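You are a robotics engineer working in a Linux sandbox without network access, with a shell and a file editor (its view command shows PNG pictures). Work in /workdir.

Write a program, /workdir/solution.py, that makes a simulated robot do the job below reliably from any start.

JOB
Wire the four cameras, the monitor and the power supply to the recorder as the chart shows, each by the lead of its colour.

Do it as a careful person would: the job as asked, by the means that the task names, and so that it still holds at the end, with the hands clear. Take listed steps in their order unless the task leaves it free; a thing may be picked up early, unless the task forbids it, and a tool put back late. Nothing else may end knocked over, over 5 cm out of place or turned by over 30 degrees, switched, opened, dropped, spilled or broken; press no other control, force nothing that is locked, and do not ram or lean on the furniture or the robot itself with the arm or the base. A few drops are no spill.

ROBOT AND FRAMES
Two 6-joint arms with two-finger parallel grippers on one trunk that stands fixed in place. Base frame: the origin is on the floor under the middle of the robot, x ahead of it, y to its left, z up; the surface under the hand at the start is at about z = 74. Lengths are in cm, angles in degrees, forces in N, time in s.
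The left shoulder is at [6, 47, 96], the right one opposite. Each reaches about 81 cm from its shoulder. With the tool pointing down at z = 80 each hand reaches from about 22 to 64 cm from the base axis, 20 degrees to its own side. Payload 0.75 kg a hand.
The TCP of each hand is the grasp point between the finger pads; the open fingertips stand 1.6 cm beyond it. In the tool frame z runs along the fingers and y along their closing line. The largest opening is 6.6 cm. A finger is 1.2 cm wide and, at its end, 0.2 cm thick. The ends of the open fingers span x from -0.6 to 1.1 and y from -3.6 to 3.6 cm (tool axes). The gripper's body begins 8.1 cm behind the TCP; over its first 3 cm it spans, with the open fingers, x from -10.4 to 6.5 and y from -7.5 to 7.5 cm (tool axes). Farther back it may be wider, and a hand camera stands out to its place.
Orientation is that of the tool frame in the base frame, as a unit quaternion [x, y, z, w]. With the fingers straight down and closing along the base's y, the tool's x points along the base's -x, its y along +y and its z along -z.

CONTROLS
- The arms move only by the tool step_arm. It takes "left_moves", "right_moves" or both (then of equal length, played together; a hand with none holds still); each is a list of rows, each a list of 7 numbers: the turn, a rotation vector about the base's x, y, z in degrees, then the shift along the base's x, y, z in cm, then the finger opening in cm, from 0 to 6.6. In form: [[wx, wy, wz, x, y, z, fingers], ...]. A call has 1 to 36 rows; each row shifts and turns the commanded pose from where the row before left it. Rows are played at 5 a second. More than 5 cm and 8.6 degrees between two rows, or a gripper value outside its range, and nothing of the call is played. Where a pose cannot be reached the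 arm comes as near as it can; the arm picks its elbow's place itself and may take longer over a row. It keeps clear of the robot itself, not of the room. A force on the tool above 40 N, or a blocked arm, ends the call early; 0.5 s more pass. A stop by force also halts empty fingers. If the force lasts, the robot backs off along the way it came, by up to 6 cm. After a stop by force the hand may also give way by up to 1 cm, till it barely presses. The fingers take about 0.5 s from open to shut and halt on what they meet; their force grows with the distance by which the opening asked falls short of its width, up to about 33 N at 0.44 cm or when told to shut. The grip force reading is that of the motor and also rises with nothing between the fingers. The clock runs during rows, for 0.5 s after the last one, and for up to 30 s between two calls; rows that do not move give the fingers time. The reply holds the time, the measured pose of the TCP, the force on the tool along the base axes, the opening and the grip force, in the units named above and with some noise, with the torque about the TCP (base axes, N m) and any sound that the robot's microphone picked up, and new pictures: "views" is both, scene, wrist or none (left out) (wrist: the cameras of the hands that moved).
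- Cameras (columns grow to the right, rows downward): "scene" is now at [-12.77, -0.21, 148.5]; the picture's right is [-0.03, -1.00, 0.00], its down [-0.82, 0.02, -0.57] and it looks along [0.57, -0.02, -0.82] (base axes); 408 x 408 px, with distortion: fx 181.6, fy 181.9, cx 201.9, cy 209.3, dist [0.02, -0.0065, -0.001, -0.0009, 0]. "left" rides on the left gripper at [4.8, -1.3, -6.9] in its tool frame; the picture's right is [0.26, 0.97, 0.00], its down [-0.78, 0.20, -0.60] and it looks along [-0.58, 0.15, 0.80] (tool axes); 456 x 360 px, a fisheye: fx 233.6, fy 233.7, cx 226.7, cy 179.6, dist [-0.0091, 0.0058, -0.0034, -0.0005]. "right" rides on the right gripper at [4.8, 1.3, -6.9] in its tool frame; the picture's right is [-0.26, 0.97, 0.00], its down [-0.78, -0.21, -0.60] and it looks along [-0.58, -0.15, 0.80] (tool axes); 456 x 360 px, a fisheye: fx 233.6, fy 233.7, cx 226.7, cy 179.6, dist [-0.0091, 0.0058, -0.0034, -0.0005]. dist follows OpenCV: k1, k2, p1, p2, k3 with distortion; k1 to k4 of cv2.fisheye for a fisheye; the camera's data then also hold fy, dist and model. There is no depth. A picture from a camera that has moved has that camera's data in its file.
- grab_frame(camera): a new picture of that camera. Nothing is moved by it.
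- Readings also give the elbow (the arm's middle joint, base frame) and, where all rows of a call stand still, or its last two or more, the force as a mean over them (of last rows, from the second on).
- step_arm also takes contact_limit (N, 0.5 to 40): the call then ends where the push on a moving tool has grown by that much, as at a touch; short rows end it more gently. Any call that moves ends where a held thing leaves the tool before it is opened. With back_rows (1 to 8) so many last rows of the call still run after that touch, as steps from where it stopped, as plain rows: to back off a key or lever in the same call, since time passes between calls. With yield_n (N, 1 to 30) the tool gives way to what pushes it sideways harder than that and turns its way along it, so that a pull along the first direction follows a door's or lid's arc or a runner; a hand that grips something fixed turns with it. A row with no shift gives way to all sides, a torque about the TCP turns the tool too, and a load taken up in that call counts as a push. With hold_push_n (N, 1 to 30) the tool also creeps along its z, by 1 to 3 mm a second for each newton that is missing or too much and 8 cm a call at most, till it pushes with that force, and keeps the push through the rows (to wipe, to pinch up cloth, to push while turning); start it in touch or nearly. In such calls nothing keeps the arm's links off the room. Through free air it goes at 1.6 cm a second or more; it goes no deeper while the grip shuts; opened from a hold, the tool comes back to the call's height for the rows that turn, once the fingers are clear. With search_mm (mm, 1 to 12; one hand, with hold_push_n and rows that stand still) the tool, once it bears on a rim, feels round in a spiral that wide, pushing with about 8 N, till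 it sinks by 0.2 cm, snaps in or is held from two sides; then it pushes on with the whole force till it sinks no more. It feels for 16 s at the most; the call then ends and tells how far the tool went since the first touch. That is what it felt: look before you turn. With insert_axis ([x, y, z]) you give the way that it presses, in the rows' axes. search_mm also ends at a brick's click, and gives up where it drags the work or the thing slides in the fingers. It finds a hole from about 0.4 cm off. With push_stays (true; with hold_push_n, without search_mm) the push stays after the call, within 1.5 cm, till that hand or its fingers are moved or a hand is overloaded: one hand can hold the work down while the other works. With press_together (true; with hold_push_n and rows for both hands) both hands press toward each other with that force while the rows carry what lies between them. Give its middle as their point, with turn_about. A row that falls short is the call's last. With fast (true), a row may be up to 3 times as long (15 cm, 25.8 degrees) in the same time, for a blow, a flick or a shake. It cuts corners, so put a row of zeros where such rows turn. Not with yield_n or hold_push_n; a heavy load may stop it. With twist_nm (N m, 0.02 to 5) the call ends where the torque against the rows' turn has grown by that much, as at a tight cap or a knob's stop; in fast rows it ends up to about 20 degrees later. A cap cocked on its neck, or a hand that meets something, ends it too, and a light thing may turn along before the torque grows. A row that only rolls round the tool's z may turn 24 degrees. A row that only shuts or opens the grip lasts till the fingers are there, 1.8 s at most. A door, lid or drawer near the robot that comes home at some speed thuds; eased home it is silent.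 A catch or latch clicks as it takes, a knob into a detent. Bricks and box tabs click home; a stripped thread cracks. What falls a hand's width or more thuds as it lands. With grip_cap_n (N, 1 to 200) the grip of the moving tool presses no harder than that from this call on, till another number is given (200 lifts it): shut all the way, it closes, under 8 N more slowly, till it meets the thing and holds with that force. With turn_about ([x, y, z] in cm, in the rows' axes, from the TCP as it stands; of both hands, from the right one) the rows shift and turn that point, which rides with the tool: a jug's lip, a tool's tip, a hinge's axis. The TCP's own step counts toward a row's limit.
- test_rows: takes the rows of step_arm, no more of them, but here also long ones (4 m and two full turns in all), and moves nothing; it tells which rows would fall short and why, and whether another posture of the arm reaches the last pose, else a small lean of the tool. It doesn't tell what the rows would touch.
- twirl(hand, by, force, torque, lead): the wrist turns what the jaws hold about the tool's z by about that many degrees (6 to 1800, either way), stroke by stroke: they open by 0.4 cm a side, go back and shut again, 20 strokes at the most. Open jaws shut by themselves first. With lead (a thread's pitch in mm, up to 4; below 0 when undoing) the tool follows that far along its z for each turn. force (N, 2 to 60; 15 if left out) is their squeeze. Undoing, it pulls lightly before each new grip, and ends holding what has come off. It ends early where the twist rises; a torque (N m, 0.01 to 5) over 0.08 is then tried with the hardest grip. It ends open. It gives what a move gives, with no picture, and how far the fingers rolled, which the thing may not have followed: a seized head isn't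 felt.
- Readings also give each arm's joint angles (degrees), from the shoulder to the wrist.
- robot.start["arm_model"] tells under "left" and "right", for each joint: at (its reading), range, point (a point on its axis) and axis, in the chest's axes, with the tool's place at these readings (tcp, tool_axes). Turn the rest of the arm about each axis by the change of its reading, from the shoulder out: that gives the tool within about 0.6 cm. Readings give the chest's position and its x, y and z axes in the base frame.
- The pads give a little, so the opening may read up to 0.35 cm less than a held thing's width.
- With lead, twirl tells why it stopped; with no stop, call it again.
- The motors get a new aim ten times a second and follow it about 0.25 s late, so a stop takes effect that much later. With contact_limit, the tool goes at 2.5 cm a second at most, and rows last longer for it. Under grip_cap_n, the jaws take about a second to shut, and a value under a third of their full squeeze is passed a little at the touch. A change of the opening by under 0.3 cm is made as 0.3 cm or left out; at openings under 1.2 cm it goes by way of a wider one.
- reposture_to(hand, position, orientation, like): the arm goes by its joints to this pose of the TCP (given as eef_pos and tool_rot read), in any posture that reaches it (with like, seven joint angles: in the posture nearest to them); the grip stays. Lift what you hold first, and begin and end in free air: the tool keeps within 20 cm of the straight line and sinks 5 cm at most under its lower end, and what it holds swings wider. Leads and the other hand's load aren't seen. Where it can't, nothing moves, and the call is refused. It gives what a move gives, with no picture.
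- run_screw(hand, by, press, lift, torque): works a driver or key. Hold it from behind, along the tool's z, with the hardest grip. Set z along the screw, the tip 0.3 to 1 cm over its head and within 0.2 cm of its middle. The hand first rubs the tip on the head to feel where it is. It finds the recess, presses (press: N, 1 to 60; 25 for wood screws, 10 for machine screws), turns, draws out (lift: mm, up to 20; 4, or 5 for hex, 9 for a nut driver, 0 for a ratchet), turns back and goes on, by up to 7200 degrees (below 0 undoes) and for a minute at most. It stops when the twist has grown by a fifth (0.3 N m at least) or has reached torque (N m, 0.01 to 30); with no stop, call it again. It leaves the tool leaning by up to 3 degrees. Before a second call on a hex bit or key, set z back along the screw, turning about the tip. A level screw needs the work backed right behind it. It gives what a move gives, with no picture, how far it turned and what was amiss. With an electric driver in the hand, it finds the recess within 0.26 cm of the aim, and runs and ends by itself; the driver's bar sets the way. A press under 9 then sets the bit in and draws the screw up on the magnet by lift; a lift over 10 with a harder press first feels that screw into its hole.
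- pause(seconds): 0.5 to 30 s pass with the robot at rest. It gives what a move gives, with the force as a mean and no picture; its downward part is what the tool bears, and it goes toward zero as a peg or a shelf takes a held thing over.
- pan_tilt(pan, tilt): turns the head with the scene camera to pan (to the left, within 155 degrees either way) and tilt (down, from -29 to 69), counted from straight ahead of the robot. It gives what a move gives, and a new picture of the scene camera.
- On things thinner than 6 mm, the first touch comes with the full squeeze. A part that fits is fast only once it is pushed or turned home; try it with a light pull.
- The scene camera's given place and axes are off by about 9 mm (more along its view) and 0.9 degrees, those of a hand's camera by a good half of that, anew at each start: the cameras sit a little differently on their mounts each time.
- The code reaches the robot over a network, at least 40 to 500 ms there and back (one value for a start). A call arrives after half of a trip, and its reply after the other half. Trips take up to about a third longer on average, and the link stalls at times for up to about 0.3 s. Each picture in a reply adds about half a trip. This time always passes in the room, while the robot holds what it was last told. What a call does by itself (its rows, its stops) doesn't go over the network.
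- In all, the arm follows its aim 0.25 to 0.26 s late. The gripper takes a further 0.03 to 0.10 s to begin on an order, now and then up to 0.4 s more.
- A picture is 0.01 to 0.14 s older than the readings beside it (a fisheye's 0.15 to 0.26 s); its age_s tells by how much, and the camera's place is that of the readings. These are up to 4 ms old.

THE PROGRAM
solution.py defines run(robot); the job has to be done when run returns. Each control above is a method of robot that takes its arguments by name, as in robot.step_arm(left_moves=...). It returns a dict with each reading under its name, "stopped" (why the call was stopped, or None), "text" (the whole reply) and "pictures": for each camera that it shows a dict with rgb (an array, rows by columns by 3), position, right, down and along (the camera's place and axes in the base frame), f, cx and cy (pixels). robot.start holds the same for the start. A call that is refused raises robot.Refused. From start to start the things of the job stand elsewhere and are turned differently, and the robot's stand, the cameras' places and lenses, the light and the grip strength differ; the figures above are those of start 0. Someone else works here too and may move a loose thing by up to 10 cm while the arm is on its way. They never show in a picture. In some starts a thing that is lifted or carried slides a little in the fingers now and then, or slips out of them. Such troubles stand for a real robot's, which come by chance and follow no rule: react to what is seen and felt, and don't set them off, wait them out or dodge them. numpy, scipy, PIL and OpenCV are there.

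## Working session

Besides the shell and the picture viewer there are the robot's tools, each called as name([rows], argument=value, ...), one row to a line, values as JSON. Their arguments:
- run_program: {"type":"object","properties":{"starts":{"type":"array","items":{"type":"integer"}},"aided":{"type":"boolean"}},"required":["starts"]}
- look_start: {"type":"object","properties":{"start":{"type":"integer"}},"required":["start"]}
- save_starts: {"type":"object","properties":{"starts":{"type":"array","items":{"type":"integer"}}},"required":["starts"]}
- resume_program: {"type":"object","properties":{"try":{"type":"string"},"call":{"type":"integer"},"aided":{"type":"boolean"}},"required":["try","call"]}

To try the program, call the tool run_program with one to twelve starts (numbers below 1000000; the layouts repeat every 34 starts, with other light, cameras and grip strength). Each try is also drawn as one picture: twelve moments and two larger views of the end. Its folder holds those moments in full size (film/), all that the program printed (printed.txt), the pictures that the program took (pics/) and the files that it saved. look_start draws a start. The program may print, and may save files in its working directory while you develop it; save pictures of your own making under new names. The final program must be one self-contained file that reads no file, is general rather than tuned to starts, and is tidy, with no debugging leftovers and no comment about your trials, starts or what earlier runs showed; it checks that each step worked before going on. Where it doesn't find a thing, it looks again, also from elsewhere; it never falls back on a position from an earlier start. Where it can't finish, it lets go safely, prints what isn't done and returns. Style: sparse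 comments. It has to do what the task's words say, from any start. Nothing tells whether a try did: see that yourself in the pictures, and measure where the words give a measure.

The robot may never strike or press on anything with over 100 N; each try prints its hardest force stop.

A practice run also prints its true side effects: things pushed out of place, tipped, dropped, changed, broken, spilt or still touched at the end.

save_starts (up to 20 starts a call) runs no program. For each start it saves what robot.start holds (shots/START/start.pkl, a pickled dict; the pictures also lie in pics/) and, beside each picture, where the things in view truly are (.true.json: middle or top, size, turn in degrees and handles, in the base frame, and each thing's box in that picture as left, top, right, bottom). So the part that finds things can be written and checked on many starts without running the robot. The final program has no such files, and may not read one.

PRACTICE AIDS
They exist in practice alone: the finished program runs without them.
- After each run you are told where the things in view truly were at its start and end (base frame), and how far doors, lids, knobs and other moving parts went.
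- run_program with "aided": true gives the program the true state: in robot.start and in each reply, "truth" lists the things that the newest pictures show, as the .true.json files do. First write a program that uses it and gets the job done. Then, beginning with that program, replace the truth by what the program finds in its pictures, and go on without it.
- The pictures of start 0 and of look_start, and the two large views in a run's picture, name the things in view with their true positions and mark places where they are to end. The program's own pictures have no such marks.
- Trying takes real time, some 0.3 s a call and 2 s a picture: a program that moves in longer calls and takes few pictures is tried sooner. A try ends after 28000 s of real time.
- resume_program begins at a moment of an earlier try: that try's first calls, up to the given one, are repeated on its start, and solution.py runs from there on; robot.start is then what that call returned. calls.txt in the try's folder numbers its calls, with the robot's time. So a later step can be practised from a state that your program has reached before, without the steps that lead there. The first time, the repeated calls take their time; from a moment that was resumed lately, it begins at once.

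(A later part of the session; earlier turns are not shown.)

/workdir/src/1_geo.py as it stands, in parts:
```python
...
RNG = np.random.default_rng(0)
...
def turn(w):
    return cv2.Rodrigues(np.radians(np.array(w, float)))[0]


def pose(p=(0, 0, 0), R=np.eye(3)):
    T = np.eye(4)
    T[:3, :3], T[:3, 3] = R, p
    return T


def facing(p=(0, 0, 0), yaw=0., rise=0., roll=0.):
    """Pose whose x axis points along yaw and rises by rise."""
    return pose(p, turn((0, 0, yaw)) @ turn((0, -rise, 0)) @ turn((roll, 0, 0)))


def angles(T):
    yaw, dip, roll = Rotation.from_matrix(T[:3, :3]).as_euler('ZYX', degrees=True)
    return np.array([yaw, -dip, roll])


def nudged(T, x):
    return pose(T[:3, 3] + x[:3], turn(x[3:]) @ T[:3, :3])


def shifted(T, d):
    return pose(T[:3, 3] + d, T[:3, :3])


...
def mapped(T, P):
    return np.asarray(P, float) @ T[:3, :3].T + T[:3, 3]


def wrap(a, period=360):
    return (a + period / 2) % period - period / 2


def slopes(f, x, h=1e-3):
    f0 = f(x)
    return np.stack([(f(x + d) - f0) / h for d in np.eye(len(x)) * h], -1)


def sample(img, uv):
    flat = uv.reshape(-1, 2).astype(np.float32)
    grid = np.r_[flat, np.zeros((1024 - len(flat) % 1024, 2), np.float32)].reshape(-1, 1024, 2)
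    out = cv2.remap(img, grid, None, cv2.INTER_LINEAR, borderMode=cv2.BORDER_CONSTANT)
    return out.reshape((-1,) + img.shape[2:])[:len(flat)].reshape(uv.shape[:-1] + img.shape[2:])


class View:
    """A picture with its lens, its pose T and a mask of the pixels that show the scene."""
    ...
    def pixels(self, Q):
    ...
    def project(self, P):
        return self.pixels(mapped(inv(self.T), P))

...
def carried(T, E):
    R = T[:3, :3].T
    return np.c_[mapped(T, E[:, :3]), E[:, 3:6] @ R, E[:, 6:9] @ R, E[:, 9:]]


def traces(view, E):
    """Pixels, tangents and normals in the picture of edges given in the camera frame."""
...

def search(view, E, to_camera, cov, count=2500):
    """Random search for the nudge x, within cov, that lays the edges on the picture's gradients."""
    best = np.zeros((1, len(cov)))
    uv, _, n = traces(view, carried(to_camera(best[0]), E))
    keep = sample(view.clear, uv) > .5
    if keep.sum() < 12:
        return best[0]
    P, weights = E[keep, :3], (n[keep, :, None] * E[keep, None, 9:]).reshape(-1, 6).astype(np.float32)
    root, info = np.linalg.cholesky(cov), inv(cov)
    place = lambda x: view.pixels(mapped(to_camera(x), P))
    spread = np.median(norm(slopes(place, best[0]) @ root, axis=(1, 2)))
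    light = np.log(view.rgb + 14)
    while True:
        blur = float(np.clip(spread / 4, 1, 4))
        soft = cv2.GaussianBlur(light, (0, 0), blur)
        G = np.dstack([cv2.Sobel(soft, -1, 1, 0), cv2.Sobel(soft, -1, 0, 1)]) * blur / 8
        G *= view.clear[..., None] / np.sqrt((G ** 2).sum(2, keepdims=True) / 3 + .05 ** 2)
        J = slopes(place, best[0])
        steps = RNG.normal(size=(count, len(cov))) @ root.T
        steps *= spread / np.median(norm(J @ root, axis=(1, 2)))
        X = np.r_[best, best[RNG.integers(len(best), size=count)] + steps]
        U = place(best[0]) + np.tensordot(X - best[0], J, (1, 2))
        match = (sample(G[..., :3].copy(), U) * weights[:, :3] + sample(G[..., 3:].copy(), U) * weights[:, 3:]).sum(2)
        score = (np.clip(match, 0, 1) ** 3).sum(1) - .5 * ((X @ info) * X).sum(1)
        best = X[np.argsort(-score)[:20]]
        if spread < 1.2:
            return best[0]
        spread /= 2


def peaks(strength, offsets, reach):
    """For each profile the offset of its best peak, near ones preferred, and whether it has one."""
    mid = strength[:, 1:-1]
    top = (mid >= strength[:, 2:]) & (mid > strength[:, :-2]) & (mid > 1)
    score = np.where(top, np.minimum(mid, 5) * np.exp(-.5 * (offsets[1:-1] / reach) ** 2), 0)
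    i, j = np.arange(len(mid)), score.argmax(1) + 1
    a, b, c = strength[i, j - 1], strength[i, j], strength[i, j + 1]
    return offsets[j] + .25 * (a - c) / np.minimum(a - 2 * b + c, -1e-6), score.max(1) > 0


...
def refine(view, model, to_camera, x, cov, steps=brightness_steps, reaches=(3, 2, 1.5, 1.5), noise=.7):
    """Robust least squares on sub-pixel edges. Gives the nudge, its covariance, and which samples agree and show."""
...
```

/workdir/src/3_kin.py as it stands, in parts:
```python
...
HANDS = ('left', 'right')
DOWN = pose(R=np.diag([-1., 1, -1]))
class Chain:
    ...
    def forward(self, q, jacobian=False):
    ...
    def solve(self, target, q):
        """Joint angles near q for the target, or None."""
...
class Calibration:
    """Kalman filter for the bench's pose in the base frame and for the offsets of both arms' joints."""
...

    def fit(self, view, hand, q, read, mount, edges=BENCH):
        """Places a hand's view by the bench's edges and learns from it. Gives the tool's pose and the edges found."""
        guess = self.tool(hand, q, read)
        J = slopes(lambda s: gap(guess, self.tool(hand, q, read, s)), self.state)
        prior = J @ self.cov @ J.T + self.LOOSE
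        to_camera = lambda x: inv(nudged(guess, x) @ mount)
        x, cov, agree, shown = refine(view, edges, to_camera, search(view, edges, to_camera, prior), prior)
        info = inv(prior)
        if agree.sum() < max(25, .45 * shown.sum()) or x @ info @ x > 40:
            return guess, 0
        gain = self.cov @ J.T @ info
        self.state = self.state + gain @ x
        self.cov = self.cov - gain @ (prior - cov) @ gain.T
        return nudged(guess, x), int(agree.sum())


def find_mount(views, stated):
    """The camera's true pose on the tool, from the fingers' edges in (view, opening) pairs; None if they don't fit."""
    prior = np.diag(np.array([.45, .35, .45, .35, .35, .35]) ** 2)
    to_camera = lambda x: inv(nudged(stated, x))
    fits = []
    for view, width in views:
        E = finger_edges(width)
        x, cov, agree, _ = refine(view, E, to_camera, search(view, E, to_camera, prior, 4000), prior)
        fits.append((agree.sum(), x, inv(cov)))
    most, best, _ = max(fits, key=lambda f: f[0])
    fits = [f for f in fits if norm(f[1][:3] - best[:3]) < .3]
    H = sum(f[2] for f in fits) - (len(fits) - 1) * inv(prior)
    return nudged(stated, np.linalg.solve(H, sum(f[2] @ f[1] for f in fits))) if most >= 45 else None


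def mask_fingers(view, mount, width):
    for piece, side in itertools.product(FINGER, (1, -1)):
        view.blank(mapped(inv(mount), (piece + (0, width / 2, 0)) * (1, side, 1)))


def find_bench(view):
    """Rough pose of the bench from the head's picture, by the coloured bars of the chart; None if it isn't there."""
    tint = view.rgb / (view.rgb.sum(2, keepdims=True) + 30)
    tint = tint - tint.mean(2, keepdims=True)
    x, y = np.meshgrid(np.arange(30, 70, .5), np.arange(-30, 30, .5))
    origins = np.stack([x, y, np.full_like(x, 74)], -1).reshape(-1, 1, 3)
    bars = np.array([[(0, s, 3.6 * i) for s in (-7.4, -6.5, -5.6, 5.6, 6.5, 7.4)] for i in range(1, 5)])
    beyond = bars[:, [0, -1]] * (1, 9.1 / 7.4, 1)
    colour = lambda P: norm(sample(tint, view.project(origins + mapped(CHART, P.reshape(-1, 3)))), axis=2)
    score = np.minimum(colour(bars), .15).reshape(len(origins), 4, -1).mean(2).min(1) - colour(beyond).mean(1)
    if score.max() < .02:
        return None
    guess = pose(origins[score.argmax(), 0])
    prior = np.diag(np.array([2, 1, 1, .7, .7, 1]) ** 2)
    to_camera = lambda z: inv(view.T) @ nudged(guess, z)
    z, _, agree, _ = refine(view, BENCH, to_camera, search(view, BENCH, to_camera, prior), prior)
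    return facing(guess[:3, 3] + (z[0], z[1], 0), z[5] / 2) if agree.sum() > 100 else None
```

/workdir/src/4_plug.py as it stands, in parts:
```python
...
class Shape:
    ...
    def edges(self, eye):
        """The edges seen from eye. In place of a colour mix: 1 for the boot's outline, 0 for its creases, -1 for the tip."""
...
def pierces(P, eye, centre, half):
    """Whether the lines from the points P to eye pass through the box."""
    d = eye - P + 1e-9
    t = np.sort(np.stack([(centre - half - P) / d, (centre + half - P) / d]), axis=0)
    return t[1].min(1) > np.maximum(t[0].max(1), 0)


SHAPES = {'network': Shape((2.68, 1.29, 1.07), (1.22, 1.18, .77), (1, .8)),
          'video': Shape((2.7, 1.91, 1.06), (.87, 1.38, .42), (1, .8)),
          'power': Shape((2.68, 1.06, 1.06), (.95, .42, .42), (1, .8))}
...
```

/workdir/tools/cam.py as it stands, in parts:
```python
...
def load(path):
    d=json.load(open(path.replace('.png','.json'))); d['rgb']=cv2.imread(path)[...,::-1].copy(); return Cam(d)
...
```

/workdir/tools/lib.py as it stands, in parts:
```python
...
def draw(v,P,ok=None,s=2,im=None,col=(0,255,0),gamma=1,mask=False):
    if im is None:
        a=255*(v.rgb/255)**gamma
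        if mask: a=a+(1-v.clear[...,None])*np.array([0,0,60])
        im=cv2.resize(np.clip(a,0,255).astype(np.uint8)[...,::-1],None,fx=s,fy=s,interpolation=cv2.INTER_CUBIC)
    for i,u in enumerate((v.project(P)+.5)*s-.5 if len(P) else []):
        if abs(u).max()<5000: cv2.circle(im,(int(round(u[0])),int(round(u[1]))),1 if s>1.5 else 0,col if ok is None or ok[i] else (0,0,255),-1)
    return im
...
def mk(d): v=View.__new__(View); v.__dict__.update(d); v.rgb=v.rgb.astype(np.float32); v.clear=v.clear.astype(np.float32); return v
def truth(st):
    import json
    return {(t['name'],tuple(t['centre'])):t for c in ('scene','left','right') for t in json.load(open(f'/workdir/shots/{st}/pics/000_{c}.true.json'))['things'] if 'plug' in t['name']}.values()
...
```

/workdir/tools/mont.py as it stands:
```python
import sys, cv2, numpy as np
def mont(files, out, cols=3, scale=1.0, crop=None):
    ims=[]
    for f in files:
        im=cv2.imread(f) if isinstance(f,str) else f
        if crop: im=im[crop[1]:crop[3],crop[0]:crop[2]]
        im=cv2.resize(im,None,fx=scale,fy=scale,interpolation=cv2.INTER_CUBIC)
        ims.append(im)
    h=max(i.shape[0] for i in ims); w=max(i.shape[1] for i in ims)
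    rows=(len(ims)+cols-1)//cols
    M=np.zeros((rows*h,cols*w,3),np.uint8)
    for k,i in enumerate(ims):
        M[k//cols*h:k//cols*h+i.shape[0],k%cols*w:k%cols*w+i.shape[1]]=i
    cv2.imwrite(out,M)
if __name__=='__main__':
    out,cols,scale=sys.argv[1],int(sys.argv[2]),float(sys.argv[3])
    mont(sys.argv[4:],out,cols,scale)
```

View /workdir/v/a.png

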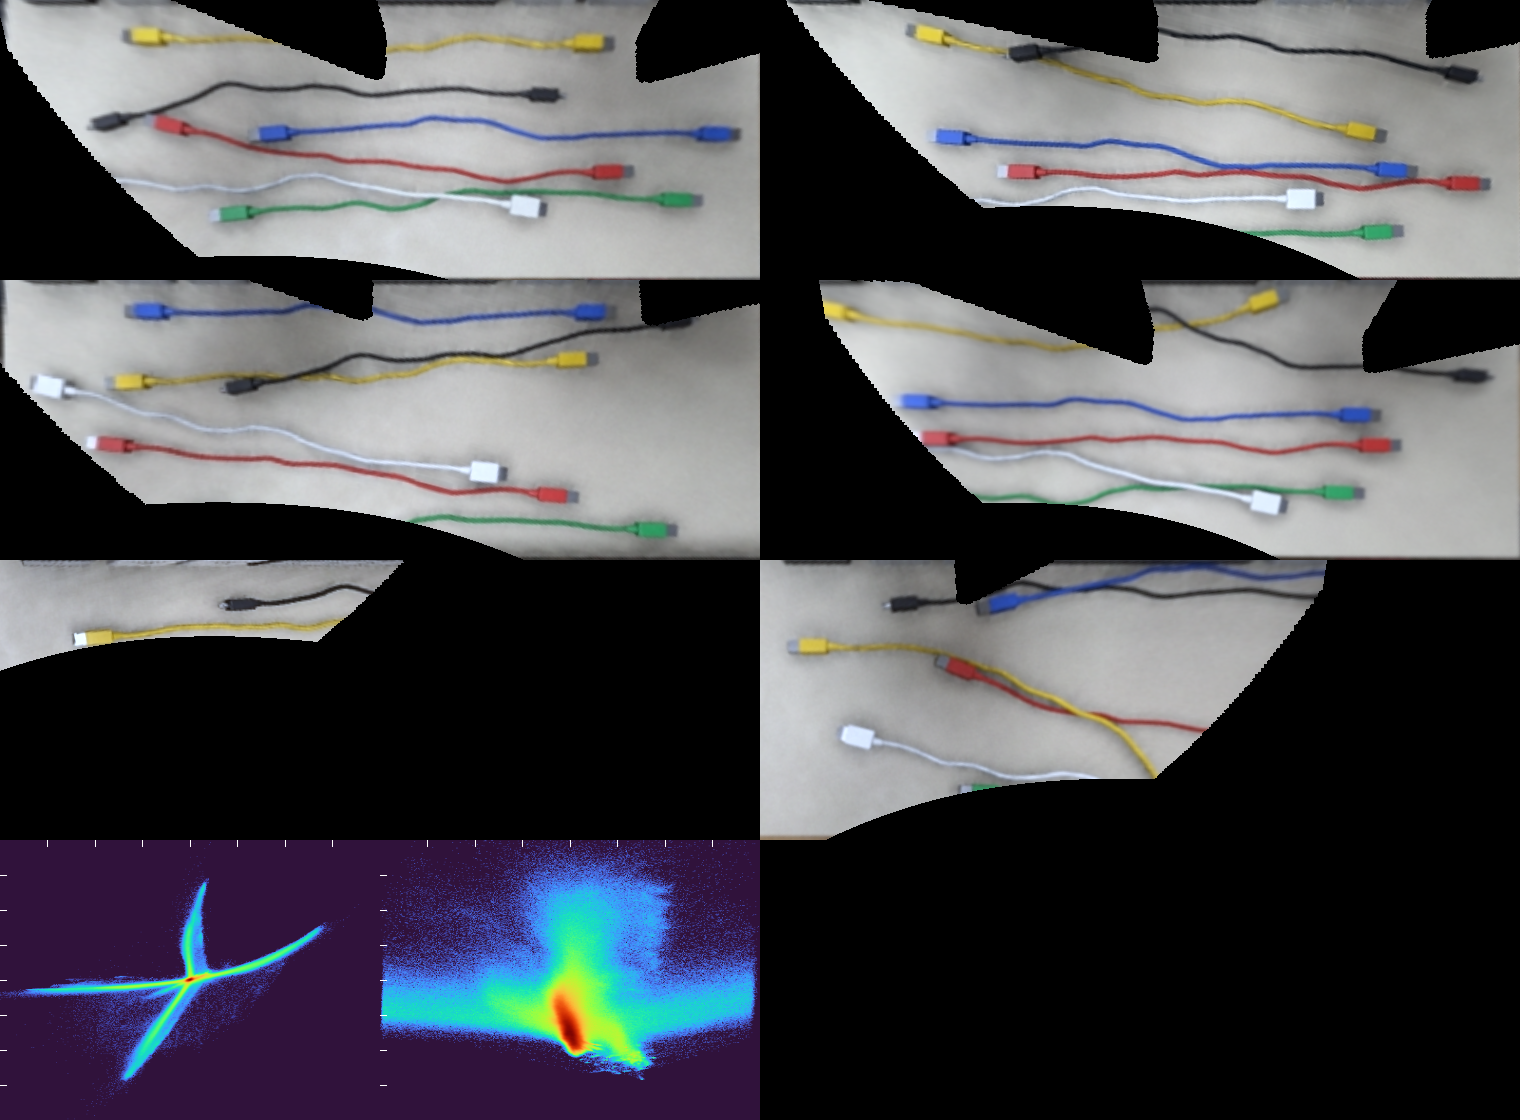

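```bash
cd /workdir; python3 - <<'EOF'
p='src/1_geo.py'; s=open(p).read()
a=s.index("def search("); b=s.index("def peaks(")
s=s[:a]+'''def gradients(view, blur):
    """Picture gradients along columns and rows, per colour, with their size saturated."""
    soft = cv2.GaussianBlur(np.log(view.rgb + 14), (0, 0), blur)
    G = np.dstack([cv2.Sobel(soft, -1, 1, 0), cv2.Sobel(soft, -1, 0, 1)]) * blur / 8
    return G * view.clear[..., None] / np.sqrt((G ** 2).sum(2, keepdims=True) / 3 + .05 ** 2)


def search(view, P, weights, features, to_camera, cov, count, power):
    """Random search for the nudge, within cov, that lays the points P on the features that their weights ask for."""
    best = np.zeros((1, len(cov)))
    keep = sample(view.clear, view.pixels(mapped(to_camera(best[0]), P))) > .5
    if keep.sum() < 12:
        return best[0]
    P, weights = P[keep], weights[keep].astype(np.float32)
    root, info = np.linalg.cholesky(cov), inv(cov)
    place = lambda x: view.pixels(mapped(to_camera(x), P))
    spread = np.median(norm(slopes(place, best[0]) @ root, axis=(1, 2)))
    while True:
        F, J = features(float(np.clip(spread / 4, 1, 4))), slopes(place, best[0])
        steps = RNG.normal(size=(count, len(cov))) @ root.T * spread / np.median(norm(J @ root, axis=(1, 2)))
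        X = np.r_[best, best[RNG.integers(len(best), size=count)] + steps]
        U = place(best[0]) + np.tensordot(X - best[0], J, (1, 2))
        match = sum(np.einsum('ijk,jk->ij', sample(F[..., k:k + 3].copy(), U), weights[:, k:k + 3]) for k in (0, 3))
        score = (np.clip(match, 0, 1) ** power).sum(1) - .5 * ((X @ info) * X).sum(1)
        best = X[np.argsort(-score)[:20]]
        if spread < 1.2:
            return best[0]
        spread /= 2


'''+s[b:]
s+='''

def align(view, E, to_camera, cov, count=2500):
    """Finds edges whose contrast is known."""
    n = traces(view, carried(to_camera(np.zeros(6)), E))[2]
    weights = (n[:, :, None] * E[:, None, 9:]).reshape(-1, 6)
    x = search(view, E[:, :3], weights, lambda blur: gradients(view, blur), to_camera, cov, count, 3)
    return refine(view, E, to_camera, x, cov)
'''
s=s.replace("def wrap(a,","def ramp(v, low, high):\n    return np.clip((v - low) / (high - low), 0, 1)\n\n\ndef wrap(a,")
open(p,'w').write(s)
p='src/3_kin.py'; s=open(p).read()
s=s.replace("refine(view, edges, to_camera, search(view, edges, to_camera, prior), prior)","align(view, edges, to_camera, prior)").replace("refine(view, E, to_camera, search(view, E, to_camera, prior, 4000), prior)","align(view, E, to_camera, prior, 4000)").replace("refine(view, BENCH, to_camera, search(view, BENCH, to_camera, prior), prior)","align(view, BENCH, to_camera, prior)")
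open(p,'w').write(s)
EOF
cat >> src/4_plug.py <<'EOF'


KINDS = {'green': 'network', 'red': 'network', 'blue': 'network', 'yellow': 'network', 'white': 'video', 'black': 'power'}
HUES = {'green': (-1, .05), 'red': (.87, -.48), 'blue': (-.45, .89), 'yellow': (.08, -1)}
CELL = .15
GRID = np.stack(np.meshgrid(np.arange(TABLE_FRONT - 4, .5, CELL), np.arange(-TABLE_SIDE - 4, TABLE_SIDE + 4, CELL), [.8],
                            indexing='ij'), -1)[:, :, 0]
ON_TABLE = (GRID[..., 0] > TABLE_FRONT + .5) & (GRID[..., 0] < -1) & (abs(GRID[..., 1]) < TABLE_SIDE - .5)


def table_colour(view):
    uv = view.project(GRID[::3, ::3][ON_TABLE[::3, ::3]])
    uv = uv[sample(view.clear, uv) > .9]
    return np.median(sample(view.rgb, uv), 0) if len(uv) > 300 else None


def tints(view, table):
    """For each lead's colour, how much each pixel looks like it."""
    a = np.log((cv2.GaussianBlur(view.rgb, (0, 0), .7) + 8) / (table + 8))
    u, w, light = a[..., 0] - a[..., 1], a[..., 2] - (a[..., 0] + a[..., 1]) / 2, a.mean(2)
    size = np.hypot(u, w) + 1e-6
    maps = {c: ramp(size, .18, .36) * ramp((u * hue[0] + w * hue[1]) / size, .86, .95) for c, hue in HUES.items()}
    plain = (view.clear * (size < .07) * (light > -1)).astype(np.float32)
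    light = light - cv2.blur(light * plain, (61, 61)) / (cv2.blur(plain, (61, 61)) + .01)
    maps['white'] = ramp(w + .4 * np.minimum(light, .25), .08, .16) * ramp(size, .36, .26) * ramp(light, -.15, 0)
    maps['black'] = ramp(light, -.45, -.7) * ramp(size, .45, .3)
    return {c: m.astype(np.float32) for c, m in maps.items()}


def plan_view(views, colour):
    """The table from above in one lead's colour, each cell from the view that sees it most steeply; and the cells seen."""
    top, best = np.zeros(GRID.shape[:2], np.float32), np.zeros(GRID.shape[:2])
    for view in views:
        uv, sight = view.project(GRID), view.T[:3, 3] - GRID
        steep = sight[..., 2] / norm(sight, axis=2) * (sample(view.clear, uv) > .9)
        top = np.where(steep > np.maximum(best, .45), sample(view.tints[colour], uv), top)
        best = np.maximum(best, steep)
    return top, best > .45


def boot_candidates(top, colour, count):
    """Likely boots in a plan view as (score, pose), best first."""
    half = SHAPES[KINDS[colour]].boot[1] / 2
    gx, gy = np.meshgrid(*[np.arange(-22, 23) * CELL] * 2, indexing='ij')
    yaws, scores = np.arange(-180, 180, 12), []
    for yaw in np.radians(yaws):
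        x, y = gx * np.cos(yaw) + gy * np.sin(yaw), gy * np.cos(yaw) - gx * np.sin(yaw)

        def mean(x0, x1, y0, y1):
            box = ((x > x0) & (x < x1) & (y > y0) & (y < y1)).astype(np.float32)
            return cv2.filter2D(top, -1, box / box.sum(), borderType=cv2.BORDER_CONSTANT)

        body = np.minimum(mean(-1.2, 1.2, .2, .58), mean(-1.2, 1.2, -.58, -.2))
        flanks = mean(-1.2, 1.2, half + .3, half + .8) + mean(-1.2, 1.2, -half - .8, -half - .3)
        scores.append(body * (.75 + .25 * mean(-3, -1.5, -.22, .22)) - .25 * flanks - .5 * mean(1.7, 3, -.3, .3))
    scores = np.array(scores)
    score, found = scores.max(0), []
    while len(found) < count and score.max() > .3:
        i, j = np.unravel_index(score.argmax(), score.shape)
        found.append((float(score[i, j]), facing((*GRID[i, j, :2], .6), yaws[scores[:, i, j].argmax()])))
        score[norm(GRID[..., :2] - GRID[i, j, :2], axis=2) < 1.6] = 0
    return found


def patches(shape, E, eye, colour):
    """Points that should show the lead's colour, and points round the boot that should not."""
    half, inner = shape.boot / 2, [[(x - shape.boot[0] / 2, 0, 0) for x in (-.5, -.8, -1.1, -1.4)]]
    for axis, side in itertools.product(range(3), (-1, 1)):
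        P = np.insert(np.array(list(itertools.product((-.7, -.25, .25, .7), repeat=2))), axis, side, 1) * half
        sight = (eye - P.mean(0)) / norm(eye - P.mean(0))
        if side * sight[axis] > .25 and (axis or side < 0) and (colour != 'white' or (axis, side) == (2, 1)):
            inner.append(P)
    rim = E[E[:, 9] > 0]
    out = np.cross(rim[:, 3:6], eye - rim[:, :3])
    out *= (np.sign((out * rim[:, 6:9]).sum(1)) / norm(out, axis=1))[:, None]
    outer = rim[:, :3] + .28 * out
    return np.vstack(inner), outer[~pierces(outer, outer + 1.5 * (outer - eye), *shape.cord) & ~pierces(outer, eye, *shape.cord)]


class Sighting:
    """A plug fitted to one view, starting from guess; sd bounds the shift and turn in the plug's own axes."""

    def __init__(self, view, colour, guess, sd, count=1500):
        shape, tint = SHAPES[KINDS[colour]], view.tints[colour]
        prior = np.diag(np.array(sd, float) ** 2)
        place = lambda x: guess @ nudged(np.eye(4), x)
        to_camera = lambda x: inv(view.T) @ place(x)
        eye = lambda x: inv(to_camera(x))[:3, 3]
        x = np.zeros(6)
        E = shape.edges(eye(x))
        inner, outer = patches(shape, E, eye(x), colour)
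        n = traces(view, carried(to_camera(x), E))[2]
        weights = np.vstack([np.c_[n[:, 0] ** 2, 2 * n[:, 0] * n[:, 1], n[:, 1] ** 2, np.zeros((len(n), 3))],
                             np.tile(np.eye(6)[3], (len(inner), 1)), np.tile(np.eye(6)[4], (len(outer), 1))])

        def features(blur):
            G, soft = gradients(view, blur), cv2.GaussianBlur(tint, (0, 0), blur)
            gx, gy = G[..., :3], G[..., 3:]
            soft = np.where(view.clear > .5, soft, .5)
            return np.dstack([(gx * gx).mean(2), (gx * gy).mean(2), (gy * gy).mean(2), soft, 1 - soft, soft])

        x = search(view, np.vstack([E[:, :3], inner, outer]), weights, features, to_camera, prior, count, 1.5)
        E = shape.edges(eye(x))
        x, self.cov, self.agree, shown = refine(view, E, to_camera, x, prior, colour_steps, (2, 1.5, 1.5))
        self.T, self.edges, self.surprise = place(x), E, float(x @ inv(prior) @ x)
        looks = []
        for P in patches(shape, E, eye(x), colour):
            uv = view.pixels(mapped(to_camera(x), P))
            clear = sample(view.clear, uv)
            looks.append(float((sample(tint, uv) * clear).sum() / (clear.sum() + 1e-6)))
        self.filled, self.spilt = looks
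        self.shown = float(shown.mean())
        self.match = float((self.agree & shown).sum() / max(shown.sum(), 10))
        self.score = (self.match + self.filled - self.spilt) / 2 - self.surprise / 200
EOF
cat > /tmp/t9.py <<'EOF'
exec(open('/workdir/tools/lib.py').read())
S=pickle.load(open('tools/startviews.pkl','rb')); hit=[]; fa=[]; miss=[]; t0=time.time(); near=[]
for st,V,B in S[:34]:
    vs=[mk(d) for k,h,d,P,w,n in V if n]
    vs=[v for v in vs if table_colour(v) is not None]
    for v in vs: v.tints=tints(v,table_colour(v))
    tr=list(truth(st)); res={}
    for c in KINDS:
        top,seen=plan_view(vs,c); res[c]=boot_candidates(top,c,4)
    for t in tr:
        c=t['name'].split()[0]; p=mapped(inv(B),t['centre']); i,j=((p[:2]-GRID[0,0,:2])/CELL).astype(int)
        near.append((round(p[0],1),st,c,t['tilt'],t['foot_top_z']))
        if i<10 or not seen[i-10:i+10,j-12:j+12].all(): continue
        m=[(s,T) for s,T in res[c] if norm(T[:2,3]-p[:2])<1.5]
        if m: hit.append((m[0][0],wrap(angles(m[0][1])[0]-t['yaw']-90),st,c)); res[c]=[r for r in res[c] if r is not m[0] and r[0]!=m[0][0]]
        else: miss.append((st,c,p.round(1)))
    for c in KINDS:
        if c!='yellow': fa+=[(round(s,2),st,c,T[:2,3].round(1).tolist()) for s,T in res[c] if all(norm(mapped(inv(B),t['centre'])[:2]-T[:2,3])>1.5 for t in tr if c in t['name'])]
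print(len(hit),[(round(a,2),round(b),c,d) for a,b,c,d in sorted(hit)[:8]],[(round(b),c,d) for a,b,c,d in hit if abs(b)>14]); print('miss',miss); print('fa',len(fa),sorted(fa)[::-1][:14]); print(time.time()-t0)
print('near',[(float(a),b,c) for a,b,c,d,e in sorted(near)[::-1] if a>-4]); print('front',[(float(a),b,c) for a,b,c,d,e in sorted(near) if a<-26]); print('odd',[(b,c,d,e) for a,b,c,d,e in near if abs(d-90)>4 or e[1]>75.35])
EOF
python3 /tmp/t9.py
```

```text
247 [(0.47, -3, 1, 'white'), (0.69, 2, 12, 'white'), (0.76, -4, 29, 'white'), (0.77, -5, 3, 'black'), (0.77, 7, 13, 'black'), (0.78, -4, 15, 'black'), (0.81, 1, 11, 'black'), (0.81, -3, 23, 'black')] [(-92, 4, 'red')]
miss [(7, 'black', array([-11.1,  13.2,   0.9])), (18, 'white', array([-17.5, -13.7,   0.6])), (18, 'red', array([-13.5, -14.9,   0.6])), (18, 'blue', array([-9.3,  9.4,  0.6])), (18, 'blue', array([ -3.9, -34.7,   0.6])), (18, 'black', array([-1.4, 11.8,  0.6])), (18, 'black', array([  0.6, -32.2,   0.6])), (19, 'green', array([-20.3, -23.3,   0.6])), (19, 'red', array([-17.1, -27.2,   0.6])), (19, 'blue', array([-10.3, -19. ,   0.6])), (19, 'black', array([-5.7,  9.9,  0.6])), (19, 'black', array([ -4.7, -34.3,   0.6])), (30, 'white', array([-15.6, -18.5,   0.5])), (30, 'red', array([-10. ,  17.5,   0.5])), (30, 'red', array([-13.7, -26.9,   0.5])), (30, 'blue', array([-0.6, 18.5,  0.5])), (30, 'blue', array([ -9.6, -25. ,   0.5])), (30, 'black', array([-2.4,  9.4,  0.5])), (30, 'black', array([ -4.9, -34.8,   0.5])), (33, 'white', array([ -5.1, -13.8,   1.3])), (33, 'blue', array([ -7. , -32.7,   0.7])), (33, 'black', array([ -9.7, -32.3,   0.7]))]
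fa 322 [(1.0, 24, 'black', [-6.7, 10.7]), (0.99, 30, 'red', [-17.5, -24.4]), (0.99, 30, 'blue', [-13.5, -22.3]), (0.99, 21, 'black', [-5.4, 10.0]), (0.99, 19, 'red', [-19.8, -25.7]), (0.99, 18, 'red', [-15.7, -14.0]), (0.98, 30, 'white', [-20.1, -16.3]), (0.97, 33, 'white', [-3.4, -13.6]), (0.97, 30, 'blue', [-7.6, 21.7]), (0.97, 19, 'blue', [-13.5, -17.3]), (0.97, 18, 'blue', [-5.8, -33.8]), (0.97, 18, 'blue', [-12.1, 10.4]), (0.96, 33, 'blue', [-6.0, -29.2]), (0.95, 5, 'red', [-28.6, -28.1])]
240.38444590568542
near [(0.6, 18, 'black'), (0.3, 21, 'black'), (-0.2, 24, 'black'), (-0.3, 7, 'black'), (-0.6, 30, 'blue'), (-0.6, 2, 'black'), (-0.9, 7, 'red'), (-1.1, 31, 'blue'), (-1.2, 32, 'black'), (-1.2, 16, 'black'), (-1.2, 12, 'black'), (-1.3, 21, 'black'), (-1.3, 0, 'black'), (-1.4, 18, 'black'), (-1.4, 15, 'blue'), (-1.5, 28, 'black'), (-1.6, 0, 'red'), (-1.7, 15, 'blue'), (-1.8, 10, 'black'), (-1.9, 6, 'blue'), (-2.0, 32, 'black'), (-2.0, 10, 'black'), (-2.1, 8, 'black'), (-2.2, 2, 'black'), (-2.2, 0, 'blue'), (-2.3, 23, 'blue'), (-2.4, 30, 'black'), (-2.4, 24, 'black'), (-2.5, 17, 'blue'), (-2.8, 8, 'black'), (-3.0, 22, 'blue'), (-3.2, 22, 'red'), (-3.2, 15, 'red'), (-3.2, 9, 'blue'), (-3.3, 20, 'black'), (-3.4, 9, 'blue'), (-3.5, 31, 'black'), (-3.5, 23, 'black'), (-3.5, 11, 'blue'), (-3.7, 29, 'red'), (-3.7, 4, 'black'), (-3.9, 18, 'blue')]
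front [(-29.6, 31, 'white')]
odd [(0, 'red', 86, [73.9, 75.4]), (0, 'black', 87, [73.9, 75.4]), (1, 'white', 87, [74.0, 75.4]), (3, 'white', 87, [73.9, 75.4]), (4, 'white', 87, [74.0, 75.4]), (4, 'red', 94, [73.9, 75.7]), (4, 'red', 91, [74.0, 75.5]), (5, 'black', 93, [74.3, 75.9]), (6, 'black', 87, [74.0, 75.4]), (7, 'black', 87, [74.0, 75.4]), (9, 'black', 86, [73.9, 75.4]), (10, 'white', 87, [74.0, 75.4]), (11, 'blue', 85, [73.9, 75.5]), (12, 'white', 87, [73.9, 75.4]), (13, 'white', 87, [73.9, 75.4]), (14, 'blue', 93, [74.0, 75.6]), (14, 'black', 86, [73.9, 75.5]), (19, 'red', 85, [73.9, 75.5]), (22, 'red', 87, [73.9, 75.4]), (24, 'white', 86, [73.9, 75.4]), (26, 'black', 89, [74.3, 75.7]), (27, 'white', 91, [74.5, 75.7]), (28, 'red', 93, [74.3, 75.9]), (31, 'white', 58, [70.6, 74.1]), (31, 'blue', 87, [73.9, 75.4]), (33, 'white', 91, [74.5, 76.0]), (33, 'blue', 87, [73.9, 75.4]), (33, 'black', 83, [73.9, 75.7])]
```

```bash
cd /workdir; python3 - <<'EOF'
p='src/4_plug.py'; s=open(p).read()
a=s.index("def boot_candidates("); b=s.index("def patches(")
s=s[:a]+'''def boot_candidates(top, colour, count):
    """Likely boots in a plan view as (score, pose), best first."""
    half = SHAPES[KINDS[colour]].boot[1] / 2
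    cells = np.argwhere(cv2.blur(top, (7, 7)) > .55)
    if not len(cells):
        return []
    yaws = np.arange(-180, 180, 10)
    along = np.c_[np.cos(np.radians(yaws)), np.sin(np.radians(yaws))]
    soft = cv2.GaussianBlur(top, (0, 0), .8)

    def mean(x0, x1, y):
        steps = np.linspace(x0, x1, 6)[:, None, None] * along + y * along[:, ::-1] * (-1, 1)
        return sample(soft, (cells[:, None, None] + steps / CELL)[..., ::-1]).mean(1)

    body = np.minimum(mean(-1.1, 1.1, .4), mean(-1.1, 1.1, -.4))
    flanks = mean(-1.1, 1.1, half + .55) + mean(-1.1, 1.1, -half - .55)
    scores = body * (.75 + .25 * mean(-2.9, -1.6, 0)) - .25 * flanks - .5 * mean(1.7, 3, 0)
    score, found = scores.max(1), []
    while len(found) < count and score.max() > .3:
        k = score.argmax()
        found.append((float(score[k]), facing((*GRID[tuple(cells[k])][:2], .6), yaws[scores[k].argmax()])))
        score[norm(cells - cells[k], axis=1) * CELL < 1.6] = 0
    return found


'''+s[b:]
open(p,'w').write(s)
EOF
cat > /tmp/t10.py <<'EOF'
exec(open('/workdir/tools/lib.py').read())
S=pickle.load(open('tools/startviews.pkl','rb')); ims=[]
for st in (18,30,33):
    _,V,B=S[st]; print(st,B[:3,3],angles(B))
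    for k,h,d,P,w,n in V: ims.append(draw(mk(d),BENCH[:,:3],s=1.1))
mont(ims,'v/a.png',3)
EOF
python3 /tmp/t10.py
```

```text
18 [42.49  4.62 73.98] [ 1.15  0.05 -0.03]
30 [39.72  6.68 74.1 ] [ 3.05  0.09 -0.04]
33 [46.13 14.35 73.94] [ 1.18 -0.02  0.06]
```

View /workdir/v/a.png

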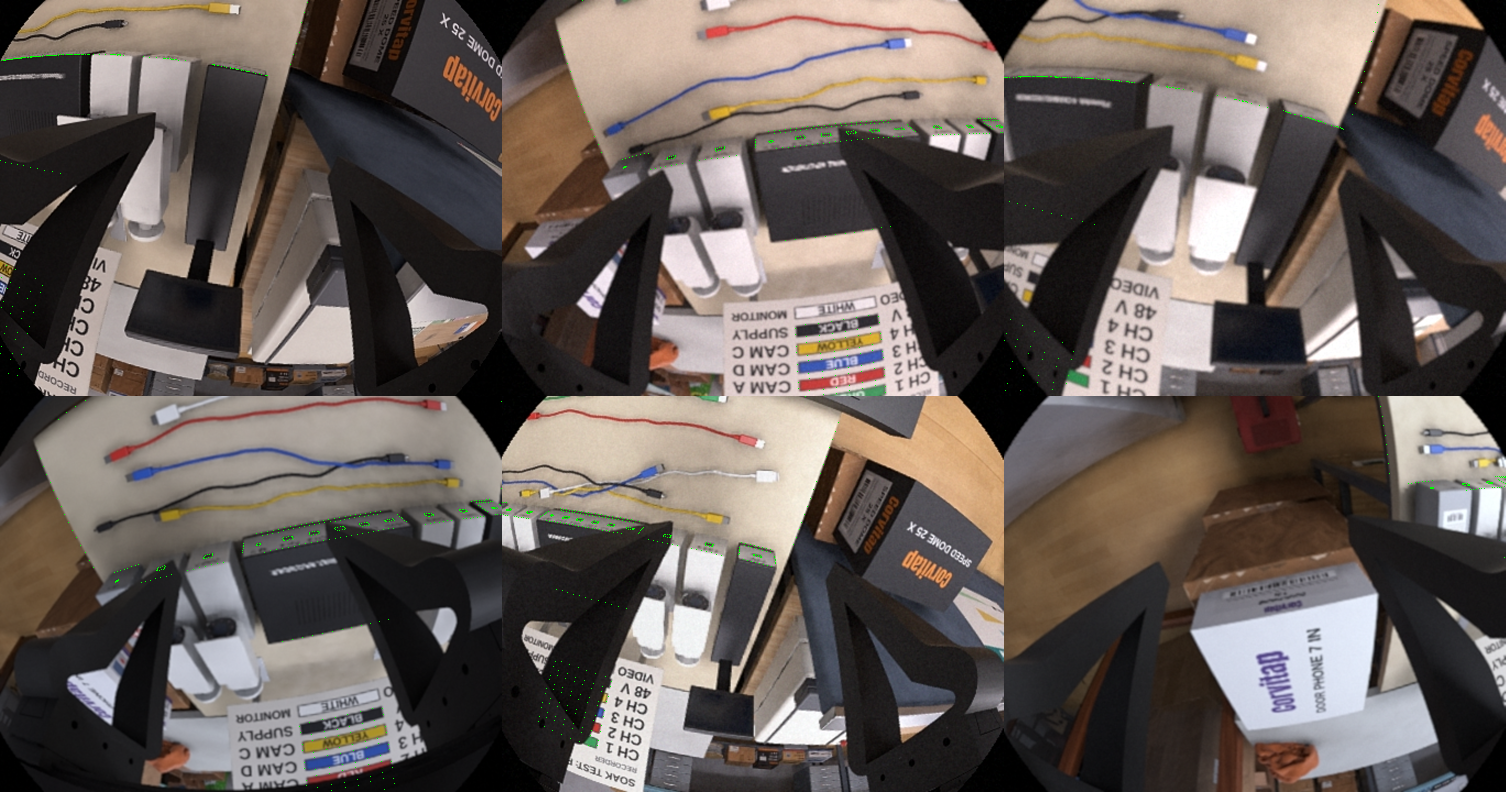

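```bash
cd /workdir
python3 - <<'EOF'
p='src/3_kin.py'; s=open(p).read()
s=s.replace('''        to_camera = lambda x: inv(nudged(guess, x) @ mount)
        x, cov, agree, shown = align(view, edges, to_camera, prior)
        info = inv(prior)
        if agree.sum() < max(25, .45 * shown.sum()) or x @ info @ x > 40:
            return guess, 0
''','''        to_camera = lambda x: inv(nudged(guess, x) @ mount)
        sight = (guess @ mount)[:3, 3] - edges[:, :3]
        edges = edges[(edges[:, 0] < 0) | (-sight[:, 0] > .25 * norm(sight, axis=1))]
        x, cov, agree, shown = align(view, edges, to_camera, prior)
        info, unsure = inv(prior), np.trace(prior[3:, 3:]) > 4
        if agree.sum() < max(120 if unsure else 25, (.65 if unsure else .45) * shown.sum()) or x @ info @ x > 30:
            return guess, 0
''').replace("def fit(self, view, hand, q, read, mount, edges=BENCH):","def fit(self, view, hand, q, read, mount, edges=BENCH):")
s=s.replace('''    def fit(self, view''','''    def joints(self, hand, T, q):
        """Joint readings near q that bring the tool to T on the bench, or None."""
        bench, offsets = self.parts(hand)
        q = self.chains[hand].solve(bench @ T, q + offsets)
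        return None if q is None else q - offsets

    def fit(self, view''')
open(p,'w').write(s)
EOF
cat > src/5_arm.py <<'EOF'


# ---------------------------------------------------------------- arms

class Trouble(Exception):
    """A step did not work; the caller may look again and retry."""


def hand_pose(p, yaw=0., pitch=0., roll=0.):
    """Tool pose with the camera behind, fingers swung forward from straight down by pitch."""
    return facing(p, yaw, 0, roll) @ facing(rise=pitch) @ DOWN


def blend(A, B, laps):
    """The way from A to B as a function of 0..1, and its length in rows; laps adds whole turns about the vertical."""
    yaws = [angles(T @ DOWN)[0] for T in (A, B)]
    tilts = [gap(np.eye(4), facing(yaw=-yaw) @ T @ DOWN)[3:] for yaw, T in zip(yaws, (A, B))]
    swing, lean, shift = wrap(yaws[1] - yaws[0]) + 360 * laps, tilts[1] - tilts[0], B[:3, 3] - A[:3, 3]
    way = lambda s: facing(A[:3, 3] + s * shift, yaws[0] + s * swing) @ pose(R=turn(tilts[0] + s * lean)) @ DOWN
    return way, norm(shift), abs(swing) + norm(lean)


class Arm:
    def __init__(self, rig, name):
        self.rig, self.name, self.side = rig, name, 1 if name == 'left' else -1
        self.bias, self.mount = np.zeros(6), None
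        self.update(rig.robot.start)
        self.grip = min(self.width, 6.6)

    def update(self, reply):
        get = lambda key: reply[self.name + '_' + key]
        self.read = pose(get('eef_pos'), Rotation.from_quat(get('tool_rot')).as_matrix())
        self.q = np.array(get('joint angles'), float)[self.chain.used]
        self.width, self.force = get('grip_width'), np.array(get('wrist_force'))

    @property
    def chain(self):
        return self.rig.calibration.chains[self.name]

    @property
    def tool(self):
        return nudged(self.rig.calibration.tool(self.name, self.q, self.read), self.bias)

    def slack(self, q):
        """Degrees left to the nearest joint limit."""
        return min((q - self.chain.range[:, 0]).min(), (self.chain.range[:, 1] - q).min())

    def route(self, targets, stride=3., start=None):
        """Joint readings, a row apart, along straight lines through the targets; None if the arm can't follow."""
        A, q = start or (self.tool, self.q)
        route = []
        for B in targets:
            for laps in (0, -1, 1):
                way, length, swing = blend(A, B, laps)
                count, leg = int(max(1, np.ceil(length / stride), np.ceil(swing / 7.5))), [q]
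                for s in np.arange(1, count + 1) / count:
                    step = self.rig.calibration.joints(self.name, nudged(way(s), -self.bias), leg[-1])
                    if step is None or self.slack(step) < min(3, self.slack(q) - .5):
                        break
                    parts = int(np.ceil(abs(step - leg[-1]).max() / 12 + 1e-6))
                    leg += list(np.linspace(leg[-1], step, parts + 1)[1:])
                else:
                    break
            else:
                return None
            route += leg[1:]
            A, q = B, leg[-1]
        return route

    def rows(self, route, grip):
        poses, rows = [self.read] + [self.chain.forward(q) for q in route], []
        for A, B in zip(poses, poses[1:]):
            step = gap(A, B)
            parts = int(max(1, np.ceil(norm(step[:3]) / 4.8), np.ceil(norm(step[3:]) / 8.4)))
            rows += [[*(step[3:] / parts), *(step[:3] / parts), grip]] * parts
        return rows

    def play(self, rows, **options):
        for i in range(0, len(rows), 36):
            moves = {self.name + '_moves': [[float(v) for v in row] for row in rows[i:i + 36]]}
            reply = self.rig.note(self.rig.robot.step_arm(views='none', **moves, **options))
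            if reply['stopped']:
                break
        self.grip = rows[-1][6]
        return reply

    def move(self, *targets, grip=None, stride=3., rest=1, **options):
        """One pass through the targets. Gives the reply."""
        grip = self.grip if grip is None else grip
        if norm(gap(self.tool, targets[-1])[:3]) > 6:
            self.bias = np.zeros(6)
        route = self.route(targets, stride)
        if route is None:
            raise Trouble('the %s hand cannot reach' % self.name)
        return self.play(self.rows(route, grip) + [[0] * 6 + [grip]] * rest, **options)

    def go(self, *targets, within=.8, tries=3, **options):
        """Moves through the targets and trims the end pose."""
        for _ in range(tries):
            self.move(*targets, **options)
            targets, miss = targets[-1:], gap(self.tool, targets[-1])
            if norm(miss[:3]) < within and norm(miss[3:]) < 1 + 4 * within:
                return
        if norm(miss[:3]) > within + 1:
            raise Trouble('the %s hand was held up' % self.name)

    def set_grip(self, grip, **options):
        return self.play([[0] * 6 + [grip]] * 2, **options)

    def picture(self):
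        view = View(self.rig.robot.grab_frame(camera=self.name)['pictures'][self.name])
        self.read = view.stated @ inv(self.stated_mount)
        return view

    def look(self, view=None):
        """A placed picture from this hand. It also refreshes the calibration."""
        view, calibration = view or self.picture(), self.rig.calibration
        mask_fingers(view, self.mount, self.width)
        tool, view.edges = calibration.fit(view, self.name, self.q, self.read, self.mount, self.rig.edges)
        self.bias = gap(calibration.tool(self.name, self.q, self.read), tool)
        view.T = tool @ self.mount
        table = table_colour(view)
        self.table = self.table if table is None else table
        view.tints = tints(view, self.table)
        return view


class Rig:
    def __init__(self, robot):
        self.robot, self.edges = robot, BENCH
        self.calibration = Calibration(robot.start, self.locate_bench())
        self.arms = [Arm(self, name) for name in HANDS]

    def note(self, reply):
        for arm in self.arms:
            arm.update(reply)
        return reply

    def locate_bench(self):
        bench = find_bench(View(self.robot.start['pictures']['scene']))
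        for pan, tilt in ((0, 48), (12, 42), (-12, 42)):
            if bench is None:
                bench = find_bench(View(self.robot.pan_tilt(pan=pan, tilt=tilt)['pictures']['scene']))
        if bench is None:
            raise Trouble('the chart is not in sight')
        return bench

    def calibrate(self, arm):
        """Finds the camera's seat on the hand and the arm's errors."""
        first = View(self.robot.start['pictures'][arm.name])
        reading = pose(self.robot.start[arm.name + '_eef_pos'], Rotation.from_quat(self.robot.start[arm.name + '_tool_rot']).as_matrix())
        arm.stated_mount, arm.table = inv(reading) @ first.stated, np.array([170., 160, 150])
        seen, good = [(first, arm.width)], 0
        for x, y, z, pitch, grip in ((-17, 17, 17, 12, 6.6), (-11, 12, 9, 25, 4), (-14, 20, 13, 18, 6.6), (-19, 14, 20, 5, 5)):
            arm.go(hand_pose((x, y * arm.side, z), 0, pitch), grip=grip, within=2, rest=2)
            view = arm.picture()
            seen.append((view, arm.width))
            arm.mount = find_mount(seen, arm.stated_mount)
            if arm.mount is not None:
                clear = view.clear.copy()
                good += arm.look(view).edges > 100
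                view.clear = clear
            if good >= 2:
                return
        raise Trouble('the %s camera does not make out the bench' % arm.name)

    def park(self, arm, grip=None):
        """Lifts the hand and takes it out to its own side."""
        spot = inv(self.calibration.parts(arm.name)[0]) @ hand_pose((27, 40 * arm.side, 98))
        arm.go(shifted(arm.tool, (0, 0, max(0, 12 - arm.tool[2, 3]))), spot, within=3, grip=grip)
EOF
cat > tools/dbg.py <<'EOF'


import pickle
np.set_printoptions(precision=2, suppress=True, linewidth=190)
LOG = []
class Spy:
    def __init__(s, robot): s.r = robot; s.start = robot.start; s.Refused = robot.Refused; s.n = 0; s.last = robot.start; s.truth = robot.start.get('truth')
    def __getattr__(s, name):
        def call(**kw):
            rep = getattr(s.r, name)(**kw); s.n += 1; s.last = rep
            if rep.get('truth'): s.truth = rep['truth']
            return rep
        return call
def keep(tag, view, **more):
    d = {k: v for k, v in view.__dict__.items() if k != 'tints'}; d['rgb'] = d['rgb'].astype(np.uint8); d['clear'] = d['clear'].astype(np.uint8)
    LOG.append((tag, d, more))
def dump():
    pickle.dump(LOG, open('log.pkl', 'wb'))
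def f6(T): return np.r_[T[:3, 3], angles(T)]
EOF
cat > /tmp/x1.py <<'EOF'
def grasp_offset(pitch):
    s, c = np.sin(np.radians(pitch)), np.cos(np.radians(pitch))
    return hand_pose((.4 * c - 1.53 * s, 0, .88 * s + 1.53 * c - .4), 0, pitch)
def tru(robot, colour, near, rig):
    B = rig.calibration.parts('left')[0]
    c = [t for t in (robot.truth or []) if colour in t['name'] and 'plug' in t['name']]
    if not c: return ''
    t = min(c, key=lambda t: norm(mapped(inv(B), t['centre']) - near[:3, 3]))
    return '%s %s %s' % (t['centre'], t['yaw'] + 90, t['tilt'])
def pick(robot, rig, arm, colour, side, pitch):
    arm.go(hand_pose((-17, 18 * side, 17), 0, -10), grip=6.6, rest=2); v = arm.look()
    c = boot_candidates(plan_view([v], colour)[0], colour, 3); print([(round(s, 2), f6(T)) for s, T in c])
    G = max([T for s, T in c if s > .6], key=lambda T: T[1, 3] * side); O = grasp_offset(pitch); w = SHAPES[KINDS[colour]].boot[1] + 1.6
    for h, sd in ((5, (.5, .5, .3, 8, 4, 8)), (1.6, (.3, .3, .2, 5, 4, 4))):
        arm.go(shifted(G @ O, (0, 0, h)), grip=w, rest=2, within=.3); v = arm.look(); S = Sighting(v, colour, G, sd); keep('hover', v, T=S.T, colour=colour)
        print('hover', f6(S.T), round(S.match, 2), round(S.filled, 2), round(S.spilt, 2), v.edges, tru(robot, colour, G, rig)); G = facing(S.T[:3, 3], angles(S.T)[0]); G[2, 3] = .6
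    r = arm.move(G @ O, stride=.5, contact_limit=10); print('down', gap(arm.tool, G @ O), r['stopped'])
    arm.go(G @ O, within=.1, tries=2); print('down', gap(arm.tool, G @ O), arm.force)
    arm.set_grip(0); v = arm.look(); S = Sighting(v, colour, G, (.2, .3, .15, 4, 3, 4)); keep('shut', v, T=S.T, colour=colour)
    H = inv(arm.tool) @ S.T; print('shut', arm.width, f6(S.T), 'inhand', f6(O @ H), round(S.match, 2), np.sqrt(np.diag(S.cov)), tru(robot, colour, G, rig))
    return H, O
def present(robot, rig, arm, colour, port, H, O, off=(0, 0)):
    sh = SHAPES[KINDS[colour]]; at = lambda d: pose((-sh.reach - d, PORTS[port][1] + off[0], PORT_Z + off[1]))
    arm.go(shifted(arm.tool, (0, 0, 5)), shifted(at(3) @ inv(H), (0, 0, 2)), within=1)
    for d in (1.5, .8, .3):
        arm.go(at(d) @ inv(H), within=.1, tries=2, rest=2); v = arm.look(); S = Sighting(v, colour, arm.tool @ H, (.15, .1, .15, 2, 3, 2)); keep('port', v, T=S.T, colour=colour)
        H = inv(arm.tool) @ S.T; print('port', d, v.edges, arm.bias, 'tip', mapped(S.T, (sh.reach, 0, 0)) - (0, PORTS[port][1], PORT_Z), angles(S.T), 'inhand', f6(O @ H), round(S.match, 2), tru(robot, colour, S.T, rig))
    arm.go(at(.2) @ inv(H), within=.05, tries=2)
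    for i in range(12):
        r = arm.play([[0, 0, 0, .25, 0, 0, 0], [0] * 7, [0] * 7]); T = arm.tool @ H
        print(i, mapped(T, (sh.reach, 0, 0)) - (0, PORTS[port][1], PORT_Z), angles(T), r.get(arm.name + '_mean force'), r['stopped'], [l for l in r['text'].split('\n') if 'sound' in l.lower() or 'click' in l.lower()])
        if r['stopped'] or abs(arm.force[0]) > 33: break
    v = arm.look(); S = Sighting(v, colour, arm.tool @ H, (.3, .1, .15, 2, 3, 2)); keep('in', v, T=S.T, colour=colour); print('in', f6(S.T), tru(robot, colour, S.T, rig))
    for i in range(3):
        r = arm.play([[0, 0, 0, -.25, 0, 0, 0], [0] * 7, [0] * 7]); print('back', mapped(arm.tool @ H, (sh.reach, 0, 0))[0].round(2), r.get(arm.name + '_mean force'))
    arm.set_grip(sh.boot[1] + 1.1); arm.go(shifted(arm.tool, (-1, 0, 4))); v = arm.look(); S = Sighting(v, colour, at(-sh.tip[0]), (.5, .1, .1, 2, 2, 2)); keep('after', v, T=S.T, colour=colour); print('after', f6(S.T), tru(robot, colour, S.T, rig))
def run(robot):
    robot = Spy(robot)
    try:
        rig = Rig(robot); L, R = rig.arms
        rig.park(L); rig.calibrate(R); print(rig.calibration.state, robot.n)
        H, O = pick(robot, rig, R, 'green', -1, 30); print('calls', robot.n)
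        present(robot, rig, R, 'green', 'CH 1', H, O)
    finally:
        dump()
EOF
cat src/[1-5]*.py tools/dbg.py /tmp/x1.py > solution.py; python3 -c "import solution"
```

```text
(no output)
```

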